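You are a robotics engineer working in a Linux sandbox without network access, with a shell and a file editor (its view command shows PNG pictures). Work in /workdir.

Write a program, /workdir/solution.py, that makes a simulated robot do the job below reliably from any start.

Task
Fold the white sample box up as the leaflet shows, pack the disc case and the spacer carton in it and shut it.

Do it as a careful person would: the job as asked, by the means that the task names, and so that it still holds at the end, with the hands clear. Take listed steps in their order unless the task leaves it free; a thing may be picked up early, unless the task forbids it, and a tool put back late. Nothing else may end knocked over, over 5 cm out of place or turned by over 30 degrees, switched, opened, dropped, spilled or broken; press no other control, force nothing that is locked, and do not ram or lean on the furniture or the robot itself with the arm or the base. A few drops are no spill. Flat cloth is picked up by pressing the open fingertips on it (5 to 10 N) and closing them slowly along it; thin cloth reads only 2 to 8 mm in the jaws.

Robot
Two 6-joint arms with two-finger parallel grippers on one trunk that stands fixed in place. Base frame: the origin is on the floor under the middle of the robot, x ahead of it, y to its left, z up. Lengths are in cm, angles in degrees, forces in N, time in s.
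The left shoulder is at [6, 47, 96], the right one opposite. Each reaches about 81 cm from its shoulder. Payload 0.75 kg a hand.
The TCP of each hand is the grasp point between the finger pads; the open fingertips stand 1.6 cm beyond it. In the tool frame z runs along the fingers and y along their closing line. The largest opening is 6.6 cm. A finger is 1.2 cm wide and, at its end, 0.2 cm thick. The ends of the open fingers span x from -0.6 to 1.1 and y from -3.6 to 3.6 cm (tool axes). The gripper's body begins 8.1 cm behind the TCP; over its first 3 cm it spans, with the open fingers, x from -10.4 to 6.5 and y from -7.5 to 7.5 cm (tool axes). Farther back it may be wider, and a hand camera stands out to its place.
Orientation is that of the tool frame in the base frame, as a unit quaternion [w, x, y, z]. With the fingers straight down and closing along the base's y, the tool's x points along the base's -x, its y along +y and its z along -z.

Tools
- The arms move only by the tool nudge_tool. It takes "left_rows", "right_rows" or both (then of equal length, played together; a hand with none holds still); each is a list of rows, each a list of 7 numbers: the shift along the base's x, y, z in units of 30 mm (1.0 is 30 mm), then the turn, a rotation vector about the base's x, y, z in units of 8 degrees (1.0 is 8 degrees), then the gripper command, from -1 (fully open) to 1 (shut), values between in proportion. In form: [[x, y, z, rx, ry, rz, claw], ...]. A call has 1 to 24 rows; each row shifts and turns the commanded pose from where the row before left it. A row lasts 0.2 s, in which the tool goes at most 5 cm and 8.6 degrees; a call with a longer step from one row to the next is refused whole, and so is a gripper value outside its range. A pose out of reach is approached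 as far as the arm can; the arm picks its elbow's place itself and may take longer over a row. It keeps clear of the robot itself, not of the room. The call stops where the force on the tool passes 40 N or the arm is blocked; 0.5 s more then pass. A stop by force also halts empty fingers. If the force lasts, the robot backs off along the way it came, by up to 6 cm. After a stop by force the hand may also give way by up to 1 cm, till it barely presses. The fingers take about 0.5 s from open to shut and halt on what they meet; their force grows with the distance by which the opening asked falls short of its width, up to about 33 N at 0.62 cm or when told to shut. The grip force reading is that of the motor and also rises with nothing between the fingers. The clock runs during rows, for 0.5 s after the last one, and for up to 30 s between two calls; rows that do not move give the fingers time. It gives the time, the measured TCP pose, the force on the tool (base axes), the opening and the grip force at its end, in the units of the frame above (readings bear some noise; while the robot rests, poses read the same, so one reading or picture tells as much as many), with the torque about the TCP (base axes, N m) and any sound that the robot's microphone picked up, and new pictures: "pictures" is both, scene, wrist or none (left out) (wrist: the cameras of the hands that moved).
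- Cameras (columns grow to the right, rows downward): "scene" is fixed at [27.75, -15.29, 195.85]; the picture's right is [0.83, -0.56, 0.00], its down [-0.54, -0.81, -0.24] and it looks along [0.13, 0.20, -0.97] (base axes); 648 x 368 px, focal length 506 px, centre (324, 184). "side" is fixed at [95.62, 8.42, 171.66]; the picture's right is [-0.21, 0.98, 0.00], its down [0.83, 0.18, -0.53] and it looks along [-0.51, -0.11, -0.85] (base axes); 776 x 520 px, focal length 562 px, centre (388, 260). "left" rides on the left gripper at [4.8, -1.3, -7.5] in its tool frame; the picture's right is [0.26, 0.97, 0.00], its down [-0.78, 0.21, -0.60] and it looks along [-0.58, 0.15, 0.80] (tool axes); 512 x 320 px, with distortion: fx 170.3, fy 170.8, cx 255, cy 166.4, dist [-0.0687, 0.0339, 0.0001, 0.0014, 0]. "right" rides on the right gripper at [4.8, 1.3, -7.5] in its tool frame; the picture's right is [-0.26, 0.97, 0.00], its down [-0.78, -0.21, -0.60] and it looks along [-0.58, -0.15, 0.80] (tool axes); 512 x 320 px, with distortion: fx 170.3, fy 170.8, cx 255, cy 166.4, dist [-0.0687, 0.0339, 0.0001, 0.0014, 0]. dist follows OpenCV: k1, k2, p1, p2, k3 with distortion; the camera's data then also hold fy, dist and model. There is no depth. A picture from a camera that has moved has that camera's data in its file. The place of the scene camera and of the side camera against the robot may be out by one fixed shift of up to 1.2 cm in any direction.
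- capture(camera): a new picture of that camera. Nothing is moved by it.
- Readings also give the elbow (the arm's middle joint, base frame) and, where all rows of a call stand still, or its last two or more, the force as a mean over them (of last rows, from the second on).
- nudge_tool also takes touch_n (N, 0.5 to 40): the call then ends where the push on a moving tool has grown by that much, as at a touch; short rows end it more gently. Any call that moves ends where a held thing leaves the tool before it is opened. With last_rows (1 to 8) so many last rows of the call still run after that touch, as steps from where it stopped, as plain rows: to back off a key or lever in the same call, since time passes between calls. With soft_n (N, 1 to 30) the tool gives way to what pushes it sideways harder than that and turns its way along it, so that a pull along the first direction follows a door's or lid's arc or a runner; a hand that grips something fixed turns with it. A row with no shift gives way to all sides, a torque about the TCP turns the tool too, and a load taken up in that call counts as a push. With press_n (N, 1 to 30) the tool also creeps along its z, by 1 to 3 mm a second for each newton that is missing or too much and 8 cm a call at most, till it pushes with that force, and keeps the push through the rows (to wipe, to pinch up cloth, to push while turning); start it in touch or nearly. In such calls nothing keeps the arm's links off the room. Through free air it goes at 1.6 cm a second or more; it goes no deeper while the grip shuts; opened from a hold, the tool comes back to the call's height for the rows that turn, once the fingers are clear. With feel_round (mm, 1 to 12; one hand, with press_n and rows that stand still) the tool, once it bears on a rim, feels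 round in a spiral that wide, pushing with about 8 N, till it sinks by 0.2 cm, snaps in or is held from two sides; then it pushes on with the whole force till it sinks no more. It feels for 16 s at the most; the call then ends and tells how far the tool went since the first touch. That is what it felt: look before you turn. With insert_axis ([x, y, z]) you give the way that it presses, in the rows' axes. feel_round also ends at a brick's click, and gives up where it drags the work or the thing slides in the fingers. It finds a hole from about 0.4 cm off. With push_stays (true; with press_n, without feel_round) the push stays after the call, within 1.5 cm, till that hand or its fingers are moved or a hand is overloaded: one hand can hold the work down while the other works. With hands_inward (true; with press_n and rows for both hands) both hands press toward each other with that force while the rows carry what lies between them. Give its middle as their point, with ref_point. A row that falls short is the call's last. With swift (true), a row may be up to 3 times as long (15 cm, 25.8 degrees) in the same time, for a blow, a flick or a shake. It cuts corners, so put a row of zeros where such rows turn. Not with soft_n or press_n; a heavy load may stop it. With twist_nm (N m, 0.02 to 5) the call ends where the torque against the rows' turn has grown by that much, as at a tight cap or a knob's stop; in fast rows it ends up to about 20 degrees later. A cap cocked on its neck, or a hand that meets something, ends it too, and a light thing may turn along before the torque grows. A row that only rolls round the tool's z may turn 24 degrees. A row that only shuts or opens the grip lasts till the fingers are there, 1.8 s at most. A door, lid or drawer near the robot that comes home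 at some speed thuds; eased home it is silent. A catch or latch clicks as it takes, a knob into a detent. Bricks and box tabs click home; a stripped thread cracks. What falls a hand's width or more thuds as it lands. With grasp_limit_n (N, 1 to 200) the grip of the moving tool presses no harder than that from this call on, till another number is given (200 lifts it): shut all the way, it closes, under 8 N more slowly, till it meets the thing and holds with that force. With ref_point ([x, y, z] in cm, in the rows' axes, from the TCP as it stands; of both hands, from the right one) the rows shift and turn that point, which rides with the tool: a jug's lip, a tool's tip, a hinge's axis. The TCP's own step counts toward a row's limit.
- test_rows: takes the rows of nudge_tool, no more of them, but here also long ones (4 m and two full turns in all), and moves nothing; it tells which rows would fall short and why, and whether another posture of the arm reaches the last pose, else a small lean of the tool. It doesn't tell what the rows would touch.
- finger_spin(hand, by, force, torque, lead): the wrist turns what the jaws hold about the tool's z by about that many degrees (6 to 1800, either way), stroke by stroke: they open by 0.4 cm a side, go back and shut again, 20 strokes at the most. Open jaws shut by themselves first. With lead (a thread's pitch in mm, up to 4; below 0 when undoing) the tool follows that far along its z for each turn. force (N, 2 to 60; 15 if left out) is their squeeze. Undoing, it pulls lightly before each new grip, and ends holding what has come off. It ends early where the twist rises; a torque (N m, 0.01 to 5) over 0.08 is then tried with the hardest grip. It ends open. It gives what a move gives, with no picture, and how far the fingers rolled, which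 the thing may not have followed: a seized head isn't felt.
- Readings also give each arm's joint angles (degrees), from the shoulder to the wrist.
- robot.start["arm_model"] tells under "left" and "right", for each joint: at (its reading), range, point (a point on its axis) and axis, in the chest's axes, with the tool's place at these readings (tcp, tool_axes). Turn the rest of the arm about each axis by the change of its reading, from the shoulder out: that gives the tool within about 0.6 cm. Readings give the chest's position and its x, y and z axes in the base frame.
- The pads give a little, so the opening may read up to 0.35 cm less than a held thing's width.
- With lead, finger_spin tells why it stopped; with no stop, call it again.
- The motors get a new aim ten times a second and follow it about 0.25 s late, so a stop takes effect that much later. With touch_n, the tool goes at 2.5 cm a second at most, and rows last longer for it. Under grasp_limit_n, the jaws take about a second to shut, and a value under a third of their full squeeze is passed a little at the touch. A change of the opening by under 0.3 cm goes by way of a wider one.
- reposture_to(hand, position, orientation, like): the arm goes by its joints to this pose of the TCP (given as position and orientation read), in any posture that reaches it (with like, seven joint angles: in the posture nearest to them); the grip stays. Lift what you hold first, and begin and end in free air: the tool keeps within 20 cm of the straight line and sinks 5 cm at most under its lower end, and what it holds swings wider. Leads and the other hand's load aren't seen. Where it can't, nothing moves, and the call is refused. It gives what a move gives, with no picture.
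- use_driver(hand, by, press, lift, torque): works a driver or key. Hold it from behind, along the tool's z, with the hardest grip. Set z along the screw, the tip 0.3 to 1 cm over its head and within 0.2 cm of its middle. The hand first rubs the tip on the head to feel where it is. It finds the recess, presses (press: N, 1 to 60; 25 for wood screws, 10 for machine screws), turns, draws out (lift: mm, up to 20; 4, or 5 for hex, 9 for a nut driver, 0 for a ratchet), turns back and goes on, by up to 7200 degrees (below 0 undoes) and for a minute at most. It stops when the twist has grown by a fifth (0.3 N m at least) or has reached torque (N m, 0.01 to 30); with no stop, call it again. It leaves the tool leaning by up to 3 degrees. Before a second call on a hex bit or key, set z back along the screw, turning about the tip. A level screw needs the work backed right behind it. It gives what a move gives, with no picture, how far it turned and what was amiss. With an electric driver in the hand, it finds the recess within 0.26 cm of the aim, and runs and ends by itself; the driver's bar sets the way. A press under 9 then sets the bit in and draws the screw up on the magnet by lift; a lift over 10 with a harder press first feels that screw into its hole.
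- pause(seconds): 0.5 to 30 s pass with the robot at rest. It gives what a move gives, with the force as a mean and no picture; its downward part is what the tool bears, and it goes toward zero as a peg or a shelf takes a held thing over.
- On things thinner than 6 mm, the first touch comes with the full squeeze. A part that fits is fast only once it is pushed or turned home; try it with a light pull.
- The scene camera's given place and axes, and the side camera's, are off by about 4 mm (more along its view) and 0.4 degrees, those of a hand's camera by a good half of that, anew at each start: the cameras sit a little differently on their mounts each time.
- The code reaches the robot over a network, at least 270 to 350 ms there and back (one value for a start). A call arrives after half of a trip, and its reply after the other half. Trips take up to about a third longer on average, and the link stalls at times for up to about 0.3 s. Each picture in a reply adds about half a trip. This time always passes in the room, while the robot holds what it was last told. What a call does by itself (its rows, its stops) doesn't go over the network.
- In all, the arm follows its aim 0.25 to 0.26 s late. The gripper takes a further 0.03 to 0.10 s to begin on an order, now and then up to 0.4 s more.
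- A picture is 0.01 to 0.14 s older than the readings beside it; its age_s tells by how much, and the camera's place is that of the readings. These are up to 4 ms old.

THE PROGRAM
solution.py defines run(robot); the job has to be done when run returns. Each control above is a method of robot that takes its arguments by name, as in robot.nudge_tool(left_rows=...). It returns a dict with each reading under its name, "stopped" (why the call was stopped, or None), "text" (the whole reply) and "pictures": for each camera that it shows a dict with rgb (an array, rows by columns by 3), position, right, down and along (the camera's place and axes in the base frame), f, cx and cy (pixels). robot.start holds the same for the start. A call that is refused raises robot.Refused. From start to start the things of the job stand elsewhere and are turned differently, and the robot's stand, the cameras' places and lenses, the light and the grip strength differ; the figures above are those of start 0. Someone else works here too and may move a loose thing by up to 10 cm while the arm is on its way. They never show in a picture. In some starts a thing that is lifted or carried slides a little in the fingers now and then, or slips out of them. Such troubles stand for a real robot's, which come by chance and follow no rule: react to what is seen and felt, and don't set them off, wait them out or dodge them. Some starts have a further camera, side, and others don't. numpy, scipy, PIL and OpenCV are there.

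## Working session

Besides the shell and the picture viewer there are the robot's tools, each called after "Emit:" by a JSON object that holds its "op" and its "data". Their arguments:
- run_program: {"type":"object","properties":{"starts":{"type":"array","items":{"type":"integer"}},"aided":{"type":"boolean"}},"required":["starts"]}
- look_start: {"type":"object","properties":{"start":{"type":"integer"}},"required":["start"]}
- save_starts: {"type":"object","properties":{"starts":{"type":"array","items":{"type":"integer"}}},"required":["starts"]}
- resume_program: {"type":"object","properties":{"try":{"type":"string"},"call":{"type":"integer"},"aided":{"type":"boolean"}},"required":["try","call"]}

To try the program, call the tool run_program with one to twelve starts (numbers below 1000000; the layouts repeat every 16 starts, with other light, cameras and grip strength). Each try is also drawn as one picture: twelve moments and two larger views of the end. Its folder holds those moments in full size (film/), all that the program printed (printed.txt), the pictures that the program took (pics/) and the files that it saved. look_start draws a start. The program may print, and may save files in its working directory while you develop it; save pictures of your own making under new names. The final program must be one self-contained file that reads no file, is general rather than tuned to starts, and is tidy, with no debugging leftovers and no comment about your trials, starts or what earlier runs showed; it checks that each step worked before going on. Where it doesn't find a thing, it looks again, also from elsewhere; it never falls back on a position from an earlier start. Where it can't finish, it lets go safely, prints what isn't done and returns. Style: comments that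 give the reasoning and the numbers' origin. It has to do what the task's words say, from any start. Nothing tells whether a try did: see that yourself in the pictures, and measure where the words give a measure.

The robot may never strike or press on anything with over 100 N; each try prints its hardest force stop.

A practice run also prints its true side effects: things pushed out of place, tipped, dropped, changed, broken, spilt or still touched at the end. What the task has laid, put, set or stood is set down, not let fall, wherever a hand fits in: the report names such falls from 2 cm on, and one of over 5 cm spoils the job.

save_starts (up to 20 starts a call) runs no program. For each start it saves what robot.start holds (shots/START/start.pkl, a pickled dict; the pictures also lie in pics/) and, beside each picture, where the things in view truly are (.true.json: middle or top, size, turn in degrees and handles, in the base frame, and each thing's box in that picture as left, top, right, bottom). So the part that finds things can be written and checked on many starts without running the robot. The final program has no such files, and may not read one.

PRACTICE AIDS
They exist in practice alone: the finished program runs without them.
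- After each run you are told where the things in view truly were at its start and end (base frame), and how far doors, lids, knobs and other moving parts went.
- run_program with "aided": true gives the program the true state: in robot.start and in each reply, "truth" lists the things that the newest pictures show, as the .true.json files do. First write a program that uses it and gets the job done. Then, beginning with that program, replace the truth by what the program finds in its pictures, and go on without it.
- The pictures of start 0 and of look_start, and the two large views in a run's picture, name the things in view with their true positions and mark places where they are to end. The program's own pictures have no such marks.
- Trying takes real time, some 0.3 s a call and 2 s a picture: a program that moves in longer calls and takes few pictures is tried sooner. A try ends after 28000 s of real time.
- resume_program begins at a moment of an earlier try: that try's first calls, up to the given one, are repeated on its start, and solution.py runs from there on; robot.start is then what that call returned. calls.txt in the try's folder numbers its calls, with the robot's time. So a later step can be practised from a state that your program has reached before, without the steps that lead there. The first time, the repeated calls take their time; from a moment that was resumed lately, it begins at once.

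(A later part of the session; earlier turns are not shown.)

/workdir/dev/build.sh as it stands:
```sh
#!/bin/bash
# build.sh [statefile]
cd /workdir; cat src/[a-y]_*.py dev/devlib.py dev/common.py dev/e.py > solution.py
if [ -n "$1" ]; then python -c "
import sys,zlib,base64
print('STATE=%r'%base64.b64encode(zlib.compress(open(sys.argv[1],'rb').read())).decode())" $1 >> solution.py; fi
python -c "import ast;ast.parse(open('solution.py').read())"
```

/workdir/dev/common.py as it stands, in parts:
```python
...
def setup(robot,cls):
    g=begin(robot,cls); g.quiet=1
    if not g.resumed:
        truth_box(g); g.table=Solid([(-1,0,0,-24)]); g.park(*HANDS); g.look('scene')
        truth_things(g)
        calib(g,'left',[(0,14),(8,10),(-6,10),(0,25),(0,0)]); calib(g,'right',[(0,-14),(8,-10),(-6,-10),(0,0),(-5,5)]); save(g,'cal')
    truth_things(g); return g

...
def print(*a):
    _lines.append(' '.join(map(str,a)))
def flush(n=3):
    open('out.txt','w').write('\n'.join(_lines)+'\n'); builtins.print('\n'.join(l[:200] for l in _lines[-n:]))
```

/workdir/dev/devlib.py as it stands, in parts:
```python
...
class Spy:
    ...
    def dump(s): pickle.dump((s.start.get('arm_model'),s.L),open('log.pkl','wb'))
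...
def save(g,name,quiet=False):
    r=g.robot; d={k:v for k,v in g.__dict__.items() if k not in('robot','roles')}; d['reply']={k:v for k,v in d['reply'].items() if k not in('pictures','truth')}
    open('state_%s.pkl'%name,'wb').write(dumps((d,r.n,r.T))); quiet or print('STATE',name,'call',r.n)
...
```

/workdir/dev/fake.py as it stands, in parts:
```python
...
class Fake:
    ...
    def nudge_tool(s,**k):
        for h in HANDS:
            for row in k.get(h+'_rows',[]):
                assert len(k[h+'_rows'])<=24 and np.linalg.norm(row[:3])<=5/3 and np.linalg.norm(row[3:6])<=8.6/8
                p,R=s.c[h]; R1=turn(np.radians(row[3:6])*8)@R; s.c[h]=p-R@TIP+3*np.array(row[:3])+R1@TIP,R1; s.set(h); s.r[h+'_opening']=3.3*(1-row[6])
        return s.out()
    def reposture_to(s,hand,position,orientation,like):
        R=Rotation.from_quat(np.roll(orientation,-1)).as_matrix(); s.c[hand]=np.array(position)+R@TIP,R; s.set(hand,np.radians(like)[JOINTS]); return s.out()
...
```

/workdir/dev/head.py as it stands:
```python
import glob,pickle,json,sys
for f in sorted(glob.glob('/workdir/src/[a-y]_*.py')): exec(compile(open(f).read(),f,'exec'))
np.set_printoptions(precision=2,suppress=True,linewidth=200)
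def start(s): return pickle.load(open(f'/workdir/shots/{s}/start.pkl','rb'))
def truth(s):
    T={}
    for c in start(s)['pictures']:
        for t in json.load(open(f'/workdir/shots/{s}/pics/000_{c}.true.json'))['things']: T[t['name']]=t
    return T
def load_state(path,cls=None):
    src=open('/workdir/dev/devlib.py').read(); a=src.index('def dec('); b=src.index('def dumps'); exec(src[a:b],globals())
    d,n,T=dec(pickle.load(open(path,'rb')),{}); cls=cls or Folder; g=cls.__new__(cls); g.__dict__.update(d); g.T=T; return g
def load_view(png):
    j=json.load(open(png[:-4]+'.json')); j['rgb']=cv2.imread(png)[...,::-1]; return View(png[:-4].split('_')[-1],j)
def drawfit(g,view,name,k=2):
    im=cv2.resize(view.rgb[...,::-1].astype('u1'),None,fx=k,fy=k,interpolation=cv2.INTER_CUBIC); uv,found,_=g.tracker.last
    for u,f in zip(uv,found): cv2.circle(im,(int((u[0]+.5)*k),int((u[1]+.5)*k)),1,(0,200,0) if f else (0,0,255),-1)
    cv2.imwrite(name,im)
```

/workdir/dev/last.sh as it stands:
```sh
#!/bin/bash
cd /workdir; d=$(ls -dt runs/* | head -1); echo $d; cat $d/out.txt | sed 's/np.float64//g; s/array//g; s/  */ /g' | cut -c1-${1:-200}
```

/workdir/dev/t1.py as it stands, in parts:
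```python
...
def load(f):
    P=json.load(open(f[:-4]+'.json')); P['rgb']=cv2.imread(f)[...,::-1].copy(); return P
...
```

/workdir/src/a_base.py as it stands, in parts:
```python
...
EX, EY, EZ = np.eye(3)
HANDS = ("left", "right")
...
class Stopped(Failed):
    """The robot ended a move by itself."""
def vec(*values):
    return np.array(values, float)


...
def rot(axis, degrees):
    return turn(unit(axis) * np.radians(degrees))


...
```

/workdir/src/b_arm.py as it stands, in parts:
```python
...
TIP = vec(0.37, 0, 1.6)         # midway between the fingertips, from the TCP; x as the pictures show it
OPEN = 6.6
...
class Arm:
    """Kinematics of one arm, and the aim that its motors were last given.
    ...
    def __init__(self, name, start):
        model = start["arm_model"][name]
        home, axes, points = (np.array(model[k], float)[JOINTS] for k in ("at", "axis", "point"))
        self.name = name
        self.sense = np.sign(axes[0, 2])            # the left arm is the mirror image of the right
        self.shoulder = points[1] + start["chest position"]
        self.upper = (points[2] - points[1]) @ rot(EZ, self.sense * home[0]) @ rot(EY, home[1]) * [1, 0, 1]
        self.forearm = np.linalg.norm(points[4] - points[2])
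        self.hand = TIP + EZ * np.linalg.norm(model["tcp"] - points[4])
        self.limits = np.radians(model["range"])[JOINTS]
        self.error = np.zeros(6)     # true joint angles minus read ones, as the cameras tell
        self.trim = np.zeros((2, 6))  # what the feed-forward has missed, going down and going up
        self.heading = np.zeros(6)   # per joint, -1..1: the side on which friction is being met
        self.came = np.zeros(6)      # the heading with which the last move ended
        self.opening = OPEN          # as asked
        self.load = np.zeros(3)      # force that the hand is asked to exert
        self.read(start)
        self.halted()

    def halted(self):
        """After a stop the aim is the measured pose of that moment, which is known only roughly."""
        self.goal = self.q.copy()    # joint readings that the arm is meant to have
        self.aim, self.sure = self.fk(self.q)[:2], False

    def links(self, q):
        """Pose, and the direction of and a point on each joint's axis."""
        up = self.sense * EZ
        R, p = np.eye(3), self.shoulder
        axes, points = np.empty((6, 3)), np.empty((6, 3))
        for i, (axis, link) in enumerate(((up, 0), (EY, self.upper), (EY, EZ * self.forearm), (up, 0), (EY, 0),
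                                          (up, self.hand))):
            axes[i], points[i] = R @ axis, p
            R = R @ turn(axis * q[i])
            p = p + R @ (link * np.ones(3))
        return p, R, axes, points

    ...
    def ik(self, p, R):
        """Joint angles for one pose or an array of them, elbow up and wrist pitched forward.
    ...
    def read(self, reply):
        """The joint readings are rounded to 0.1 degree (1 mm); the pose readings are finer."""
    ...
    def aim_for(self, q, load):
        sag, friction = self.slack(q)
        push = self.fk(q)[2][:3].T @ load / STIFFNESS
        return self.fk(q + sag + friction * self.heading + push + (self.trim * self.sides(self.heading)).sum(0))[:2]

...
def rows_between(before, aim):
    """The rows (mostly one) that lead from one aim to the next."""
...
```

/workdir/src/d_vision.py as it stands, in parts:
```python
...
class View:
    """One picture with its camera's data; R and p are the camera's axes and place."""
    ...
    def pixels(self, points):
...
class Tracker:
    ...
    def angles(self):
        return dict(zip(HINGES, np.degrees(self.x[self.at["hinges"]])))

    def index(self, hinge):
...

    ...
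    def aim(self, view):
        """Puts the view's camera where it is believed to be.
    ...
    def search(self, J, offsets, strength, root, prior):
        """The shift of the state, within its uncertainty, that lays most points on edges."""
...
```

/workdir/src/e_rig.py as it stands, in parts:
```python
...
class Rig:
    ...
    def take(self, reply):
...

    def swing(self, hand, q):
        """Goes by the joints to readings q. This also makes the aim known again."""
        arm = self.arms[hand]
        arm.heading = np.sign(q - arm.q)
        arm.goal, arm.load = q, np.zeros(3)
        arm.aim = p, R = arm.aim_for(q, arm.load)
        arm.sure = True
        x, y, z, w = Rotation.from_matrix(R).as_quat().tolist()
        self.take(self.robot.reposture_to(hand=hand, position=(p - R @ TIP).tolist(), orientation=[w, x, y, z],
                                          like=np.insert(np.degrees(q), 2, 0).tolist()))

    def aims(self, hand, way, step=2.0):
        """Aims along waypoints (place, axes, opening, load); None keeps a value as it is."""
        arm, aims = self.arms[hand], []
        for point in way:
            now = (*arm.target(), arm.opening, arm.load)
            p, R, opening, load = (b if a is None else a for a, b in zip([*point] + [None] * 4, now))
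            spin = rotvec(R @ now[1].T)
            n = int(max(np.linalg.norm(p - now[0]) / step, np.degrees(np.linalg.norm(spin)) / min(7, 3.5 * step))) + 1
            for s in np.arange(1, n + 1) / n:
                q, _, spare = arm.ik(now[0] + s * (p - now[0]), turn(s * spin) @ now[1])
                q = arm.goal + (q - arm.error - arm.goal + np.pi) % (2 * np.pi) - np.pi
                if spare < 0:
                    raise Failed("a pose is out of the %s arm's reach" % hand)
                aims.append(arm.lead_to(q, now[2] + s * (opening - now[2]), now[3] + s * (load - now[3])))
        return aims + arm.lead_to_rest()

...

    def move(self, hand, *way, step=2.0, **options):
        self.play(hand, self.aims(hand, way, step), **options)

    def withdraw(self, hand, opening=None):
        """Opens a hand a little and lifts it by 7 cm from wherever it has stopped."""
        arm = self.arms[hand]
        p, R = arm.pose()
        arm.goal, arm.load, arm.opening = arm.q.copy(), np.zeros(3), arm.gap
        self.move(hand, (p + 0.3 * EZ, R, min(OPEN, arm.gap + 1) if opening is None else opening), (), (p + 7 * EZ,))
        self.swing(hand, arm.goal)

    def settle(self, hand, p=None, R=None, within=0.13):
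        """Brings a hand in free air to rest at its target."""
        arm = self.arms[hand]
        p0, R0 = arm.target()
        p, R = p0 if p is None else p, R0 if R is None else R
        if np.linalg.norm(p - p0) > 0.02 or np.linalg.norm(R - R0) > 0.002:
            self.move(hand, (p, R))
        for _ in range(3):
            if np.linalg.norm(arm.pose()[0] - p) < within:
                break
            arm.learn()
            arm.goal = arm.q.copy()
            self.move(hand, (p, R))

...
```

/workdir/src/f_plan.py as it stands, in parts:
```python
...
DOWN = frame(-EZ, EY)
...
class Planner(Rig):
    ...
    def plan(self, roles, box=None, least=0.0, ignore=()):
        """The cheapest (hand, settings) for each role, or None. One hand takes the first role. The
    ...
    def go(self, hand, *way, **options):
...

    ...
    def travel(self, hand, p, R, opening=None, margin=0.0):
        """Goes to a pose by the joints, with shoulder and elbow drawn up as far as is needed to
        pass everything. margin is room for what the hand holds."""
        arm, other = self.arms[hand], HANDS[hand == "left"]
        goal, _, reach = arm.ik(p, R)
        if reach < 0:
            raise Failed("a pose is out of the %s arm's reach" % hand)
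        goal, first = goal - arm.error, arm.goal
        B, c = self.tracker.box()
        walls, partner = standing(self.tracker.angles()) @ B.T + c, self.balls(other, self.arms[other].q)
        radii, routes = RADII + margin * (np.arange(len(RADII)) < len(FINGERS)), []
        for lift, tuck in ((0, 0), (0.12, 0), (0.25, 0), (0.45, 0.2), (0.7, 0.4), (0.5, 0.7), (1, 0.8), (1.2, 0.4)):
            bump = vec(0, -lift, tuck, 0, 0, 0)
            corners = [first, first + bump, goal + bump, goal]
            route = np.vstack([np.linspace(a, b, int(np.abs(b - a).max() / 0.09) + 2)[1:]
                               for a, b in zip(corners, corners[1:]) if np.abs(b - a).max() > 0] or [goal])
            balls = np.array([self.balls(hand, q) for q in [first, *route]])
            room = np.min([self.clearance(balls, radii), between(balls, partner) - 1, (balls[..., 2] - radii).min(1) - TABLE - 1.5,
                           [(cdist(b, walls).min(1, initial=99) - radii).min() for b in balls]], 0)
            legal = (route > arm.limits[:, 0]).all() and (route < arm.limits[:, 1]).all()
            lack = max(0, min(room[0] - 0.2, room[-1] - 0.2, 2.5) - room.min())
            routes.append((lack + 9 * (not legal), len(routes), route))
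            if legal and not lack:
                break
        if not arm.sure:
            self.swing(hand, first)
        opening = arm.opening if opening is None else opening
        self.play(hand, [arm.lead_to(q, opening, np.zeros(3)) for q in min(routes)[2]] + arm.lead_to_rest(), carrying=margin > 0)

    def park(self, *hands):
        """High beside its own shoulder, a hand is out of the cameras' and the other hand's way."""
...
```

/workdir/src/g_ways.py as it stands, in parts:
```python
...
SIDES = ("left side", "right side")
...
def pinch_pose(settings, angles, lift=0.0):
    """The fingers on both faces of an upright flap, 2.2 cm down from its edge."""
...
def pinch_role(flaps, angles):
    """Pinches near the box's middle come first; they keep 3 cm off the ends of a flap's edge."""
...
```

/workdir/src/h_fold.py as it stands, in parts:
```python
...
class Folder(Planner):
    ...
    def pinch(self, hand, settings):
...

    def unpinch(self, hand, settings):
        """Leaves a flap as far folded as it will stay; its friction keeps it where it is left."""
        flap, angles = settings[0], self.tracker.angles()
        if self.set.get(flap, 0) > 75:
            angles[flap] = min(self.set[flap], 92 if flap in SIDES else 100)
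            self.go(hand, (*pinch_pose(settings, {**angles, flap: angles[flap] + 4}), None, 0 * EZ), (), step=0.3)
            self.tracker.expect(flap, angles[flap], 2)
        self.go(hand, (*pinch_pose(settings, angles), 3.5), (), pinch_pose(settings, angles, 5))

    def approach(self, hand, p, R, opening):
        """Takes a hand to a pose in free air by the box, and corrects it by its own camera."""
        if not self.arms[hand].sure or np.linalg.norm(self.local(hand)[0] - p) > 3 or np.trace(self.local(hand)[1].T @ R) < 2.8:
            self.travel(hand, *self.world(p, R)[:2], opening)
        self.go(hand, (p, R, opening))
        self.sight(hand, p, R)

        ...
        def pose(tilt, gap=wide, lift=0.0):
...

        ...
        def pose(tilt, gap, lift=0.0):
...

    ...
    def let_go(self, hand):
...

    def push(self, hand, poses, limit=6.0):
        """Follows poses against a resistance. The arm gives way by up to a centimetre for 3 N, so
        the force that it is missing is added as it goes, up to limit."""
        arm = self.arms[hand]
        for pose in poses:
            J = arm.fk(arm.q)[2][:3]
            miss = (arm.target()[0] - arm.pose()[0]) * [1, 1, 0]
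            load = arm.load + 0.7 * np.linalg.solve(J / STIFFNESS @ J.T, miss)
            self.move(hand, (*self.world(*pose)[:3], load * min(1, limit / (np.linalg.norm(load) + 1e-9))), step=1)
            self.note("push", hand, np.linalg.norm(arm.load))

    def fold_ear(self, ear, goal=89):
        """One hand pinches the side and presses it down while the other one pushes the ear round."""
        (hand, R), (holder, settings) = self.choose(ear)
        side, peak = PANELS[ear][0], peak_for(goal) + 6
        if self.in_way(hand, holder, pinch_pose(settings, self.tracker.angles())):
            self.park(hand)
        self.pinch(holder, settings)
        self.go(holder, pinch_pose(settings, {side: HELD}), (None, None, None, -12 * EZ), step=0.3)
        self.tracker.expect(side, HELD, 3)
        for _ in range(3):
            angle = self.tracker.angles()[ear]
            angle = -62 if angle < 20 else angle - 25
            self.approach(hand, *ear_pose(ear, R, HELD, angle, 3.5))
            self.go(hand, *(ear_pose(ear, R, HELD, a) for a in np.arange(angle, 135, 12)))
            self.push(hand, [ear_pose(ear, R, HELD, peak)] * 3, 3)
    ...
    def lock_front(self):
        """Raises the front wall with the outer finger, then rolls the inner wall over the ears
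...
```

```bash
cd /workdir; python - <<'EOF'
import pickle,numpy as np
np.set_printoptions(precision=1,suppress=True,linewidth=200)
m,L=pickle.load(open('runs/050_start5/log.pkl','rb'))
print(np.array(m['left']['range']).T)
for l in L:
    if 637<=l['n']<=644: print(l['n'],l['name'],l['hands'],np.array(l['r']['left_joint angles']),np.degrees(l['arms']['left']['goal']),np.array(l['r']['left_position']))
EOF
sed -n '640p' runs/050_start5/calls.txt | cut -c1-300
```

```text
[[-175. -104.    0.    2. -175. -105. -175.]
 [ 175.   70.    0.  178.  175.  126.  175.]]
637 nudge_tool ['right'] [ 48.1  43.6   0.   85.3  15.4  36.3 123.2] [ 48.3  43.7  85.5  16.1  35.8 122.9] [39.5  4.9 75.8]
638 nudge_tool ['left'] [ 47.9  34.9   0.   82.6  13.5  44.2 127. ] [ 48.   35.8  84.5  13.3  44.3 126.4] [40.5  3.9 84.7]
639 nudge_tool ['left'] [ 65.8  43.1   0.   39.3 -15.5  71.9  19.9] [ 73.6  57.3  43.1 -31.2  68.6 -11.3] [ 36.5  -8.5 100.5]
640 nudge_tool ['left'] [ 71.8  55.1   0.   15.6 -25.8  83.9 -15. ] [ 73.6  57.3  43.1 -31.2  68.6 -11.3] [ 34.2 -11.3 102. ]
641 nudge_tool ['left'] [ 71.8  55.2   0.   17.2 -25.8  83.2 -14.8] [ 73.6  57.3  43.1 -31.3  68.6 -11.2] [ 34.2 -11.4 101. ]
642 nudge_tool ['left'] [ 71.8  55.5   0.   14.9 -25.8  84.3 -15.3] [ 73.6  57.3  43.1 -31.3  68.6 -11.2] [ 34.2 -11.3 102. ]
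643 nudge_tool ['left'] [ 71.9  56.9   0.   12.2 -25.8  85.2 -15.4] [ 73.6  57.3  43.1 -31.3  68.6 -11.2] [ 34.3 -11.5 102. ]
644 nudge_tool ['left'] [ 71.9  57.4   0.   11.6 -25.7  85.8 -15.7] [ 73.6  57.3  43.1 -31.3  68.6 -11.2] [ 34.2 -11.4 101.7]
640 1482.1 s nudge_tool
```

```bash
cd /workdir; python - <<'EOF'
s=open('src/e_rig.py').read()
a=s.index('    def swing('); b=s.index('    def aims(')
s=s[:a]+'''    def resend(self, hand):
        """Gives a hand its aim anew. Rows are relative, and a stop puts the aims of both hands
        back to where the hands then are, which is known only to about a centimetre."""
        arm = self.arms[hand]
        p, R = arm.aim[:2]
        x, y, z, w = Rotation.from_matrix(R).as_quat().tolist()
        self.take(self.robot.reposture_to(hand=hand, position=(p - R @ TIP).tolist(), orientation=[w, x, y, z],
                                          like=np.insert(np.degrees(arm.q), 2, 0).tolist()))
        arm.sure = not self.reply["stopped"]

'''+s[b:]
a=s.index('        arm = self.arms[hand]\n        while aims:'); b=s.index('    def move(')
s=s[:a]+'''        arm = self.arms[hand]
        while aims:
            for each in HANDS:
                if not self.arms[each].sure:
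                    self.resend(each)
            legs = [rows_between(*pair) for pair in zip([arm.aim] + aims, aims[:24])]
            ends = np.cumsum([len(leg) for leg in legs])
            n = np.searchsorted(ends, 24, "right")
            self.take(self.robot.nudge_tool(**{hand + "_rows": sum(legs[:n], [])}, **options))
            stop = self.reply["stopped"]
            if stop:
                for each in HANDS:
                    self.arms[each].sure = False
                if carrying or "left the tool" not in stop:
                    arm.stay()
                    raise Stopped(stop)
                row = re.search(r"row (\\d+)", stop)
                n = np.clip(np.searchsorted(ends, int(row[1]) if row else 24) + 1, 1, n)
            arm.sure &= "out of reach" not in self.reply["text"]
            arm.aim, aims = aims[n - 1], aims[n:]

'''+s[b:]
a=s.index('        p, R = arm.pose()\n        arm.goal, arm.load'); b=s.index('    def settle(')
s=s[:a]+'''        p, R = arm.pose()
        arm.opening = arm.gap
        self.move(hand, (p + 0.3 * EZ, R, min(OPEN, arm.gap + 1) if opening is None else opening, 0 * EZ), (), (p + 7 * EZ,))

'''+s[b:]
open('src/e_rig.py','w').write(s)
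s=open('src/b_arm.py').read()
a=s.index('        self.halted()'); b=s.index('    def links(')
s=s[:a]+'''        self.sure = False            # whether the motors are known to have that aim
        self.stay()

    def stay(self):
        """Makes the arm's present readings its goal."""
        self.goal, self.load, self.heading = self.q.copy(), np.zeros(3), np.zeros(6)
        self.aim = self.aim_for(self.goal, self.load)

'''+s[b:]
s=s.replace("        self.load = np.zeros(3)      # force that the hand is asked to exert\n","        self.load = np.zeros(3)      # force that the hand is asked to exert\n")
open('src/b_arm.py','w').write(s)
s=open('src/f_plan.py').read()
s=s.replace('''        if not arm.sure:
            self.swing(hand, first)
''','')
open('src/f_plan.py','w').write(s)
s=open('src/h_fold.py').read()
s=s.replace("if not self.arms[hand].sure or np","if np")
open('src/h_fold.py','w').write(s)
EOF
sed -n '/def play/,/def settle/p' src/e_rig.py | tail -12; dev/build.sh runs/048_start5/state_raise.pkl
```

```text
    def move(self, hand, *way, step=2.0, **options):
        self.play(hand, self.aims(hand, way, step), **options)

    def withdraw(self, hand, opening=None):
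        """Opens a hand a little and lifts it by 7 cm from wherever it has stopped."""
        arm = self.arms[hand]
        p, R = arm.pose()
        arm.opening = arm.gap
        self.move(hand, (p + 0.3 * EZ, R, min(OPEN, arm.gap + 1) if opening is None else opening, 0 * EZ), (), (p + 7 * EZ,))

    def settle(self, hand, p=None, R=None, within=0.13):
```

Emit:
{"op": "resume_program", "data": {"try": "runs/048_start5", "call": 595, "aided": true}}

```text
start 5: the program ran to its end; ended at 1513 s after 63 calls; force stops 0; side effects: none; picture: runs/051_start5/film.png
truly, at the start (base frame, cm): white sample box middle [38.2, -2.6, 74.1], turned -1.0 degrees; disc case middle [33.4, -30.8, 75.1], turned -81.0 degrees; white sample box inside top [38.2, -2.4, 74.3], turned -1.0 degrees; spacer carton middle [51.9, -30.3, 75.1], turned -156.0 degrees; white sample box inner wall middle [38.0, -20.0, 74.1], turned to -0.0 degrees (shut 90.0, open 0.0); white sample box wall top middle [38.0, -17.2, 74.1], turned to -0.0 degrees (shut 90.0, open 0.0); white sample box left back ear middle [26.6, 9.2, 74.1], turned to 0.0 degrees (shut 90.0, open 0.0); white sample box left side middle [26.5, -2.4, 74.1], turned to 0.0 degrees (shut 90.0, open 0.0); white sample box front wall middle [38.1, -14.3, 74.1], turned to -0.0 degrees (shut 90.0, open 0.0); white sample box back wall middle [38.3, 9.2, 74.1], turned to -0.0 degrees (shut 90.0, open 0.0); white sample box right front ear middle [49.8, -14.4, 74.1], turned to -0.0 degrees (shut 90.0, open 0.0); white sample box left lid wing middle [27.7, 20.8, 74.1], turned to 0.0 degrees (shut 90.0, open 0.0); white sample box left front ear middle [26.4, -14.2, 74.1], turned to -0.0 degrees (shut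 90.0, open 0.0); white sample box lid middle [38.4, 20.4, 74.1], turned to 0.0 degrees (shut 90.0, open 0.0); white sample box right back ear middle [50.0, 9.0, 74.1], turned to 0.0 degrees (shut 90.0, open 0.0); white sample box right side middle [49.9, -2.7, 74.1], turned to 0.0 degrees (shut 90.0, open 0.0)
truly, at the end (base frame, cm): white sample box middle [42.2, 0.8, 74.2], turned -1.0 degrees; disc case middle [33.4, -30.8, 75.1], turned -81.0 degrees; white sample box inside top [42.2, 0.9, 74.3], turned -1.0 degrees; spacer carton middle [51.9, -30.3, 75.1], turned -156.0 degrees; white sample box inner wall middle [42.0, -9.1, 79.2], turned to 85.5 degrees (shut 90.0, open 0.0); white sample box wall top middle [41.9, -11.5, 78.5], turned to 35.2 degrees (shut 90.0, open 0.0); white sample box front wall middle [42.0, -10.0, 76.2], turned to 52.2 degrees (shut 90.0, open 0.0); white sample box right front ear middle [48.1, -8.2, 76.6], turned to 88.8 degrees (shut 90.0, open 0.0); white sample box left front ear middle [35.8, -8.0, 76.7], turned to 88.0 degrees (shut 90.0, open 0.0); white sample box right side middle [51.2, 0.6, 76.7], turned to 91.7 degrees (shut 90.0, open 0.0); white sample box left side middle [33.1, 0.9, 76.7], turned to 90.8 degrees (shut 90.0, open 0.0); white sample box right back ear middle [48.6, 9.7, 76.6], turned to 85.1 degrees (shut 90.0, open 0.0); white sample box left back ear middle [36.1, 9.6, 76.7], turned to 92.6 degrees (shut 90.0, open 0.0); white sample box back wall middle [42.4, 12.5, 74.2], turned to -0.0 degrees (shut 90.0, open 0.0); leaflet middle [67.7, -2.9, 87.3], turned -91.0 degrees; white sample box lid middle [42.6, 23.7, 74.1], turned to 0.0 degrees (shut 90.0, open 0.0)
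truly, parts that move: white sample box inner wall turns from 90 (shut) to 0 (open) degrees: -0 at the start, -0 to 140.2 on the way, 85.5 at the end; white sample box wall top turns from 90 (shut) to 0 (open) degrees: -0 at the start, -0 to 69.8 on the way, 35.2 at the end; white sample box left back ear turns from 90 (shut) to 0 (open) degrees: 0 at the start, 0 to 92.7 on the way, 92.6 at the end; white sample box left side turns from 90 (shut) to 0 (open) degrees: 0 at the start, 0 to 91.1 on the way, 90.8 at the end; white sample box front wall turns from 90 (shut) to 0 (open) degrees: -0 at the start, -0 to 90.6 on the way, 52.2 at the end; white sample box back wall turns from 90 (shut) to 0 (open) degrees: -0 at the start, -0.6 to 0.2 on the way, -0 at the end; white sample box right front ear turns from 90 (shut) to 0 (open) degrees: -0 at the start, -0 to 90.2 on the way, 88.8 at the end; white sample box left lid wing turns from 90 (shut) to 0 (open) degrees: 0 at the start, 0 to 0.4 on the way, 0.4 at the end
STATE front call 658
```

```bash
cd /workdir; dev/last.sh 150 | grep -vE "^ #[0-9]+ (tilt|shut|gap|over|push)" | sed 's/LBE.*front/front/; s/RFE.*//'
```

```text
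runs/051_start5
 #602 drawn 4.0 gap 0.18 g33 F [-1. -0. -1.] miss [-0.19 0.03 -0.13] inner=80 top=1 front=18 
#606 measured left side guess 92 seen 92.0+-0.7 true 91.0; fit 0.98 159 box off [-0.25 0.67] 0.7
#606 chose ('right', (0, 10, 1)) ('left', (([-2. , 4. , 0.45]), ([0. , 0.31, 0.95]), ([-1., 0., 0.]))) ('left', (([-7. , -8.7, 5.5]), ([-0.47, -0. , 0
 #617 beside 0.0 gap 6.60 g0 F [-0. -1. -0.] miss [-0.02 -0.05 0.03] inner=80 top=1 front=16 
 #618 lift 70.0 gap 6.60 g0 F [-1. -3. -0.] miss [ 0.63 -0.9 -0.21] inner=80 top=1 front=54 
 #634 squeezed 0.0 gap 1.15 g21 F [-0. 3. 5.] miss [0.06 0.31 0.94] inner=129 top=42 front=91 
 #645 pressed 0.0 gap 0.00 g0 F [ 6. -8. 15.] miss [0.06 0.05 0.03] inner=120 top=59 front=90 
 #646 open 0.7 gap 0.81 g23 F [-1. 0. 4.] miss [0.08 0.09 0.81] inner=120 top=59 front=90 
 #647 open 1.0 gap 1.03 g0 F [2. 2. 2.] miss [0.12 0.14 0.73] inner=117 top=60 front=90 
 #648 open 1.4 gap 1.33 g0 F [-3. -3. -0.] miss [0.1 0.03 0.77] inner=115 top=61 front=90 
 #649 open 1.0 gap 1.06 g0 F [-1. -1. 0.] miss [0.07 0.09 0.77] inner=116 top=62 front=90 
 #650 open 0.7 gap 0.83 g20 F [-1. -2. 2.] miss [0.06 0.08 0.76] inner=116 top=63 front=90 
 #651 pressed 0.0 gap 0.00 g0 F [ 8. -8. 32.] miss [ 0.01 0.08 -0.06] inner=116 top=64 front=90 
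 #652 open 1.0 gap 1.03 g1 F [-3. -2. 0.] miss [0.04 0.13 0.75] inner=110 top=69 front=90 
 #653 open 1.4 gap 1.33 g0 F [ 2. 2. -0.] miss [0.07 0.08 0.68] inner=110 top=69 front=90 
 #654 open 1.0 gap 1.03 g0 F [-4. -1. 1.] miss [0.03 0.11 0.68] inner=109 top=69 front=90 
 #655 open 0.7 gap 0.85 g17 F [-2. -1. 0.] miss [0.08 0.07 0.67] inner=110 top=70 front=90 
#658 measured front guess 90 seen 90.0+-5.0 true 52.2; top guess 90 seen 90.0+-5.0 true 35.2; inner guess 90 seen 90.0+-5.0 true 85.5; fit 0.00 19 box
STATE front call 658
```

```bash
cd /workdir; python - <<'EOF'
s=open('src/h_fold.py').read()
s=s.replace('''            angles[flap] = min(self.set[flap], 92 if flap in SIDES else 100)
            self.go(hand, (*pinch_pose(settings, {**angles, flap: angles[flap] + 4}), None, 0 * EZ), (), step=0.3)
''','''            angles[flap] = 89 if flap in SIDES else self.set[flap]
            self.go(hand, (*pinch_pose(settings, angles), None, 0 * EZ), (), step=0.3)
''')
open('src/h_fold.py','w').write(s)
EOF
cat > dev/e.py <<'EOF'
def run(robot):
    g=setup(robot,Folder)
    try:
        (h,s),=g.plan([pinch_role(['right side'],g.tracker.angles())]); g.let_go('left'); g.park(HANDS[h=='left']); g.pinch(h,s); g.unpinch(h,s)
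        g.lock_front(); g.todo.remove('front'); save(g,'front')
    except Failed as e: print('FAILED',e)
    finally: g.robot.dump(); flush(1)
EOF
dev/build.sh runs/048_start5/state_raise.pkl
```

```text
(no output)
```

Emit:
{"op": "resume_program", "data": {"try": "runs/048_start5", "call": 595, "aided": true}}

```text
start 5: the program ran to its end; ended at 1547 s after 77 calls; force stops 0; side effects: none; picture: runs/052_start5/film.png
truly, at the start (base frame, cm): white sample box middle [38.2, -2.6, 74.1], turned -1.0 degrees; disc case middle [33.4, -30.8, 75.1], turned -81.0 degrees; white sample box inside top [38.2, -2.4, 74.3], turned -1.0 degrees; spacer carton middle [51.9, -30.3, 75.1], turned -156.0 degrees; white sample box inner wall middle [38.0, -20.0, 74.1], turned to -0.0 degrees (shut 90.0, open 0.0); white sample box wall top middle [38.0, -17.2, 74.1], turned to -0.0 degrees (shut 90.0, open 0.0); white sample box left back ear middle [26.6, 9.2, 74.1], turned to 0.0 degrees (shut 90.0, open 0.0); white sample box left side middle [26.5, -2.4, 74.1], turned to 0.0 degrees (shut 90.0, open 0.0); white sample box front wall middle [38.1, -14.3, 74.1], turned to -0.0 degrees (shut 90.0, open 0.0); white sample box back wall middle [38.3, 9.2, 74.1], turned to -0.0 degrees (shut 90.0, open 0.0); white sample box right front ear middle [49.8, -14.4, 74.1], turned to -0.0 degrees (shut 90.0, open 0.0); white sample box left lid wing middle [27.7, 20.8, 74.1], turned to 0.0 degrees (shut 90.0, open 0.0); white sample box left front ear middle [26.4, -14.2, 74.1], turned to -0.0 degrees (shut 90.0, open 0.0); white sample box lid middle [38.4, 20.4, 74.1], turned to 0.0 degrees (shut 90.0, open 0.0); white sample box right back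 ear middle [50.0, 9.0, 74.1], turned to 0.0 degrees (shut 90.0, open 0.0); white sample box right side middle [49.9, -2.7, 74.1], turned to 0.0 degrees (shut 90.0, open 0.0)
truly, at the end (base frame, cm): white sample box middle [42.4, 0.3, 74.1], turned -2.0 degrees; disc case middle [33.4, -30.8, 75.1], turned -81.0 degrees; white sample box inside top [42.4, 0.4, 74.3], turned -2.0 degrees; spacer carton middle [51.9, -30.3, 75.1], turned -156.0 degrees; white sample box wall top middle [42.1, -8.6, 79.3], turned to 86.7 degrees (shut 90.0, open 0.0); white sample box inner wall middle [42.1, -8.2, 76.8], turned to 92.5 degrees (shut 90.0, open 0.0); white sample box front wall middle [42.0, -8.9, 76.7], turned to 89.5 degrees (shut 90.0, open 0.0); white sample box right front ear middle [48.2, -8.8, 76.7], turned to 89.6 degrees (shut 90.0, open 0.0); white sample box left front ear middle [35.9, -8.3, 76.7], turned to 89.6 degrees (shut 90.0, open 0.0); white sample box right side middle [51.5, -0.1, 76.7], turned to 90.8 degrees (shut 90.0, open 0.0); white sample box left side middle [33.3, 0.7, 76.7], turned to 90.8 degrees (shut 90.0, open 0.0); white sample box right back ear middle [49.1, 9.1, 76.7], turned to 85.2 degrees (shut 90.0, open 0.0); white sample box left back ear middle [36.5, 9.2, 76.7], turned to 92.6 degrees (shut 90.0, open 0.0); white sample box back wall middle [42.9, 12.0, 74.2], turned to 0.0 degrees (shut 90.0, open 0.0); leaflet middle [67.7, -2.9, 87.3], turned -91.0 degrees; white sample box lid middle [43.4, 23.2, 74.2], turned to -0.0 degrees (shut 90.0, open 0.0)
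truly, parts that move: white sample box inner wall turns from 90 (shut) to 0 (open) degrees: -0 at the start, -0 to 140.3 on the way, 92.5 at the end; white sample box wall top turns from 90 (shut) to 0 (open) degrees: -0 at the start, -0 to 88.7 on the way, 86.7 at the end; white sample box left back ear turns from 90 (shut) to 0 (open) degrees: 0 at the start, 0 to 92.7 on the way, 92.6 at the end; white sample box left side turns from 90 (shut) to 0 (open) degrees: 0 at the start, 0 to 90.8 on the way, 90.8 at the end; white sample box front wall turns from 90 (shut) to 0 (open) degrees: -0 at the start, -0 to 90.7 on the way, 89.5 at the end; white sample box back wall turns from 90 (shut) to 0 (open) degrees: -0 at the start, -1.1 to 0.2 on the way, 0 at the end; white sample box right front ear turns from 90 (shut) to 0 (open) degrees: -0 at the start, -0 to 90.1 on the way, 89.6 at the end; white sample box left lid wing turns from 90 (shut) to 0 (open) degrees: 0 at the start, 0 to 0.4 on the way, 0.4 at the end
STATE front call 672
```

```bash
cd /workdir; dev/last.sh 150 | grep -vE "^ #[0-9]+ (tilt|shut|gap|over|push)" | sed 's/[LR][BF]E=[0-9]* //g'
```

```text
runs/052_start5
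 #613 drawn 4.0 gap 0.18 g33 F [ 1. 1. -1.] miss [-0. 0.12 0.01] inner=80 top=1 LS=90 front=19 RS=88
#617 measured left side guess 89 seen 89.4+-0.6 true 88.2; fit 0.96 164 box off [-0.21 0.64] 0.8
#617 chose ('right', (0, 10, 1)) ('left', (([-2. , 4. , 0.45]), ([0. , 0.31, 0.95]), ([-1., 0., 0.]))) ('left', (([-7. , -8.7, 5.5]), ([-0.47, -0. , 0
 #632 beside 0.0 gap 6.58 g0 F [-0. -1. -1.] miss [-0.04 -0.09 -0.07] inner=80 top=1 LS=88 front=18 RS=88
 #633 lift 70.0 gap 6.60 g1 F [-2. -4. -3.] miss [ 0.44 -0.73 -0.21] inner=80 top=1 LS=88 front=56 RS=88
 #649 squeezed 0.0 gap 1.27 g21 F [-1. 1. 5.] miss [-0.21 0.37 0.99] inner=130 top=38 LS=90 front=91 RS=90
 #659 pressed 0.0 gap 0.00 g9 F [ 4. -4. 18.] miss [ 0.06 -0.03 0.2 ] inner=121 top=59 LS=91 front=90 RS=91
 #660 open 0.7 gap 0.85 g9 F [0. 2. 5.] miss [0.21 0. 0.88] inner=119 top=60 LS=91 front=90 RS=91
 #661 open 1.0 gap 1.08 g1 F [-1. 0. 2.] miss [ 0.26 -0.12 0.76] inner=114 top=65 LS=91 front=90 RS=91
 #662 open 1.4 gap 1.38 g0 F [2. 3. 1.] miss [ 0.27 -0.16 0.63] inner=111 top=67 LS=91 front=90 RS=91
 #663 open 1.0 gap 0.99 g1 F [-1. 1. 2.] miss [ 0.23 -0.17 0.64] inner=112 top=68 LS=91 front=90 RS=91
 #664 open 0.7 gap 0.85 g22 F [-1. 1. 3.] miss [ 0.23 -0.17 0.63] inner=111 top=69 LS=91 front=90 RS=91
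 #665 pressed 0.0 gap 0.00 g8 F [ 6. -3. 30.] miss [-0.03 0.02 0.05] inner=111 top=69 LS=91 front=90 RS=91
 #666 heard: click, click
 #666 open 1.0 gap 1.06 g0 F [-1. 0. -0.] miss [ 0.33 -0.19 0.64] inner=96 top=84 LS=91 front=90 RS=91
 #667 open 1.4 gap 1.36 g0 F [1. 1. 1.] miss [ 0.36 -0.25 0.57] inner=93 top=88 LS=91 front=90 RS=91
 #668 open 1.0 gap 0.97 g2 F [ 0. 2. -0.] miss [ 0.35 -0.18 0.58] inner=92 top=88 LS=91 front=90 RS=91
 #669 open 0.7 gap 0.87 g18 F [1. 3. 2.] miss [ 0.33 -0.18 0.57] inner=92 top=89 LS=91 front=90 RS=91
#672 measured front guess 90 seen 90.0+-5.0 true 89.5; top guess 90 seen 108.5+-2.0 true 86.7; inner guess 90 seen 90.0+-5.0 true 92.5; fit 0.69 22 bo
STATE front call 672
```

```bash
cd /workdir; python - <<'EOF'
exec(open('/workdir/dev/head.py').read())
crops=[]
for s in range(16):
    st=start(s); T=truth(s); out=[]
    for n in ('disc case','spacer carton'):
        t=T.get(n)
        if not t: out.append(n+' unseen'); continue
        c=vec(*t['centre'][:2],74); B=rot(EZ,t['yaw']); best=[]
        for h in HANDS:
            a=Arm(h,st); ok=[]
            for lean in (0,10,-10,20,-20,30,-30,40,-40):
              for tilt in (0,8,-8):
                R=B@rot(EX,tilt)@rot(EY,lean)@DOWN
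                if a.ik(c+.8*EZ,R)[2]>.7: ok.append((abs(tilt),abs(lean)))
            best.append('%s%.0f:%s'%(h[0],np.linalg.norm((c-a.shoulder)[:2]),min(ok) if ok else '-'))
        out.append('%s %s'%(np.round([*c[:2],t['yaw']]),' '.join(best)))
    L=T.get('leaflet'); print(s,' | '.join(out),L and (np.round(L['centre'][:2]),L['yaw']), 'side' in st['pictures'])
    v=View('scene',st['pictures']['scene'])
    if s<12:
      for n in ('disc case','spacer carton'):
        if n in T:
            u=v.pixels(vec(*T[n]['centre'])[None])[0].astype(int); im=np.pad(v.rgb,((40,40),(40,40),(0,0)))[u[1]:u[1]+80,u[0]:u[0]+80]
            crops.append(cv2.resize(im[...,::-1].astype('u1'),None,fx=2,fy=2,interpolation=cv2.INTER_CUBIC))
while len(crops)%8: crops.append(crops[0]*0)
cv2.imwrite('dev/a.png',np.vstack([np.hstack(crops[i:i+8]) for i in range(0,len(crops),8)]))
print(T['disc case'],T['leaflet'])
EOF
```

```text
0 [  61.  -11. -116.] l80:- r66:(0, 20) | [ 66.  12. -20.] l69:(0, 30) r84:- (array([52., 46.]), -38.0) True
1 [ 58. -10.  51.] l78:- r64:(0, 20) | [ 69. -16. 115.] l89:- r70:- None True
2 [  61.  -16. -143.] l84:- r63:(0, 10) | [ 50.  -7. -16.] l70:(0, 40) r60:(0, 0) (array([62., 37.]), -58.0) True
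3 [  59.   -6. -101.] l75:- r67:(0, 30) | [ 67.  16. -91.] l68:- r87:- (array([42., 52.]), -33.0) True
4 [ 65.  14. -39.] l67:(0, 30) r85:- | [53. -9. 98.] l73:- r60:(0, 10) (array([48., 42.]), -54.0) True
5 [ 33. -31. -81.] l82:- r32:(0, 0) | [  52.  -30. -156.] l90:- r49:(0, 0) None True
6 [ 51. -14. 130.] l76:- r55:(0, 0) | [ 61.  -4. 173.] l75:- r70:(8, 40) None True
7 [ 53.  -6. -59.] l71:(0, 40) r63:(8, 0) | [ 62.   8. 128.] l68:(0, 30) r78:- (array([51., 48.]), -47.0) True
8 [ 38. -34.  33.] l87:- r34:(0, 0) | [ 52. -29. 118.] l89:- r49:(0, 0) None True
9 [  38.  -31. -148.] l84:- r36:(0, 0) | [ 52. -32. -54.] l92:- r48:(0, 0) None True
10 [ 54. -18. 141.] l81:- r57:(0, 0) | [ 65. -12. -88.] l83:- r69:- None True
11 [ 35. -26. -91.] l79:- r36:(0, 0) | [ 53. -31.  77.] l92:- r50:(0, 0) None True
12 [  27.  -32. -112.] l82:- r26:(0, 0) | [ 40. -35. 139.] l88:- r36:(0, 0) None True
13 [ 40. -33. -32.] l87:- r36:(0, 0) | [ 52. -33.  98.] l92:- r48:(0, 0) None True
14 [  25.  -28. -103.] l77:- r27:(0, 0) | [ 41. -36. -22.] l90:- r37:(0, 0) None True
15 [  48.   -5. -160.] l67:- r59:(0, 0) | [  58.   -9. -130.] l77:- r65:(0, 20) (array([55., 41.]), -53.0) True
{'name': 'disc case', 'centre': [48.2, -5.1, 75.1], 'size': [12.8, 5.4, 2.3], 'yaw': -160.0, 'tilt': 0, 'foot_top_z': [74.0, 76.3], 'box': [438, 257, 484, 301]} {'name': 'leaflet', 'centre': [54.9, 40.6, 87.3], 'size': [42.0, 19.3, 26.5], 'yaw': -53.0, 'tilt': 0, 'foot_top_z': [74.0, 100.5], 'box': [189, 141, 361, 333]}
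```

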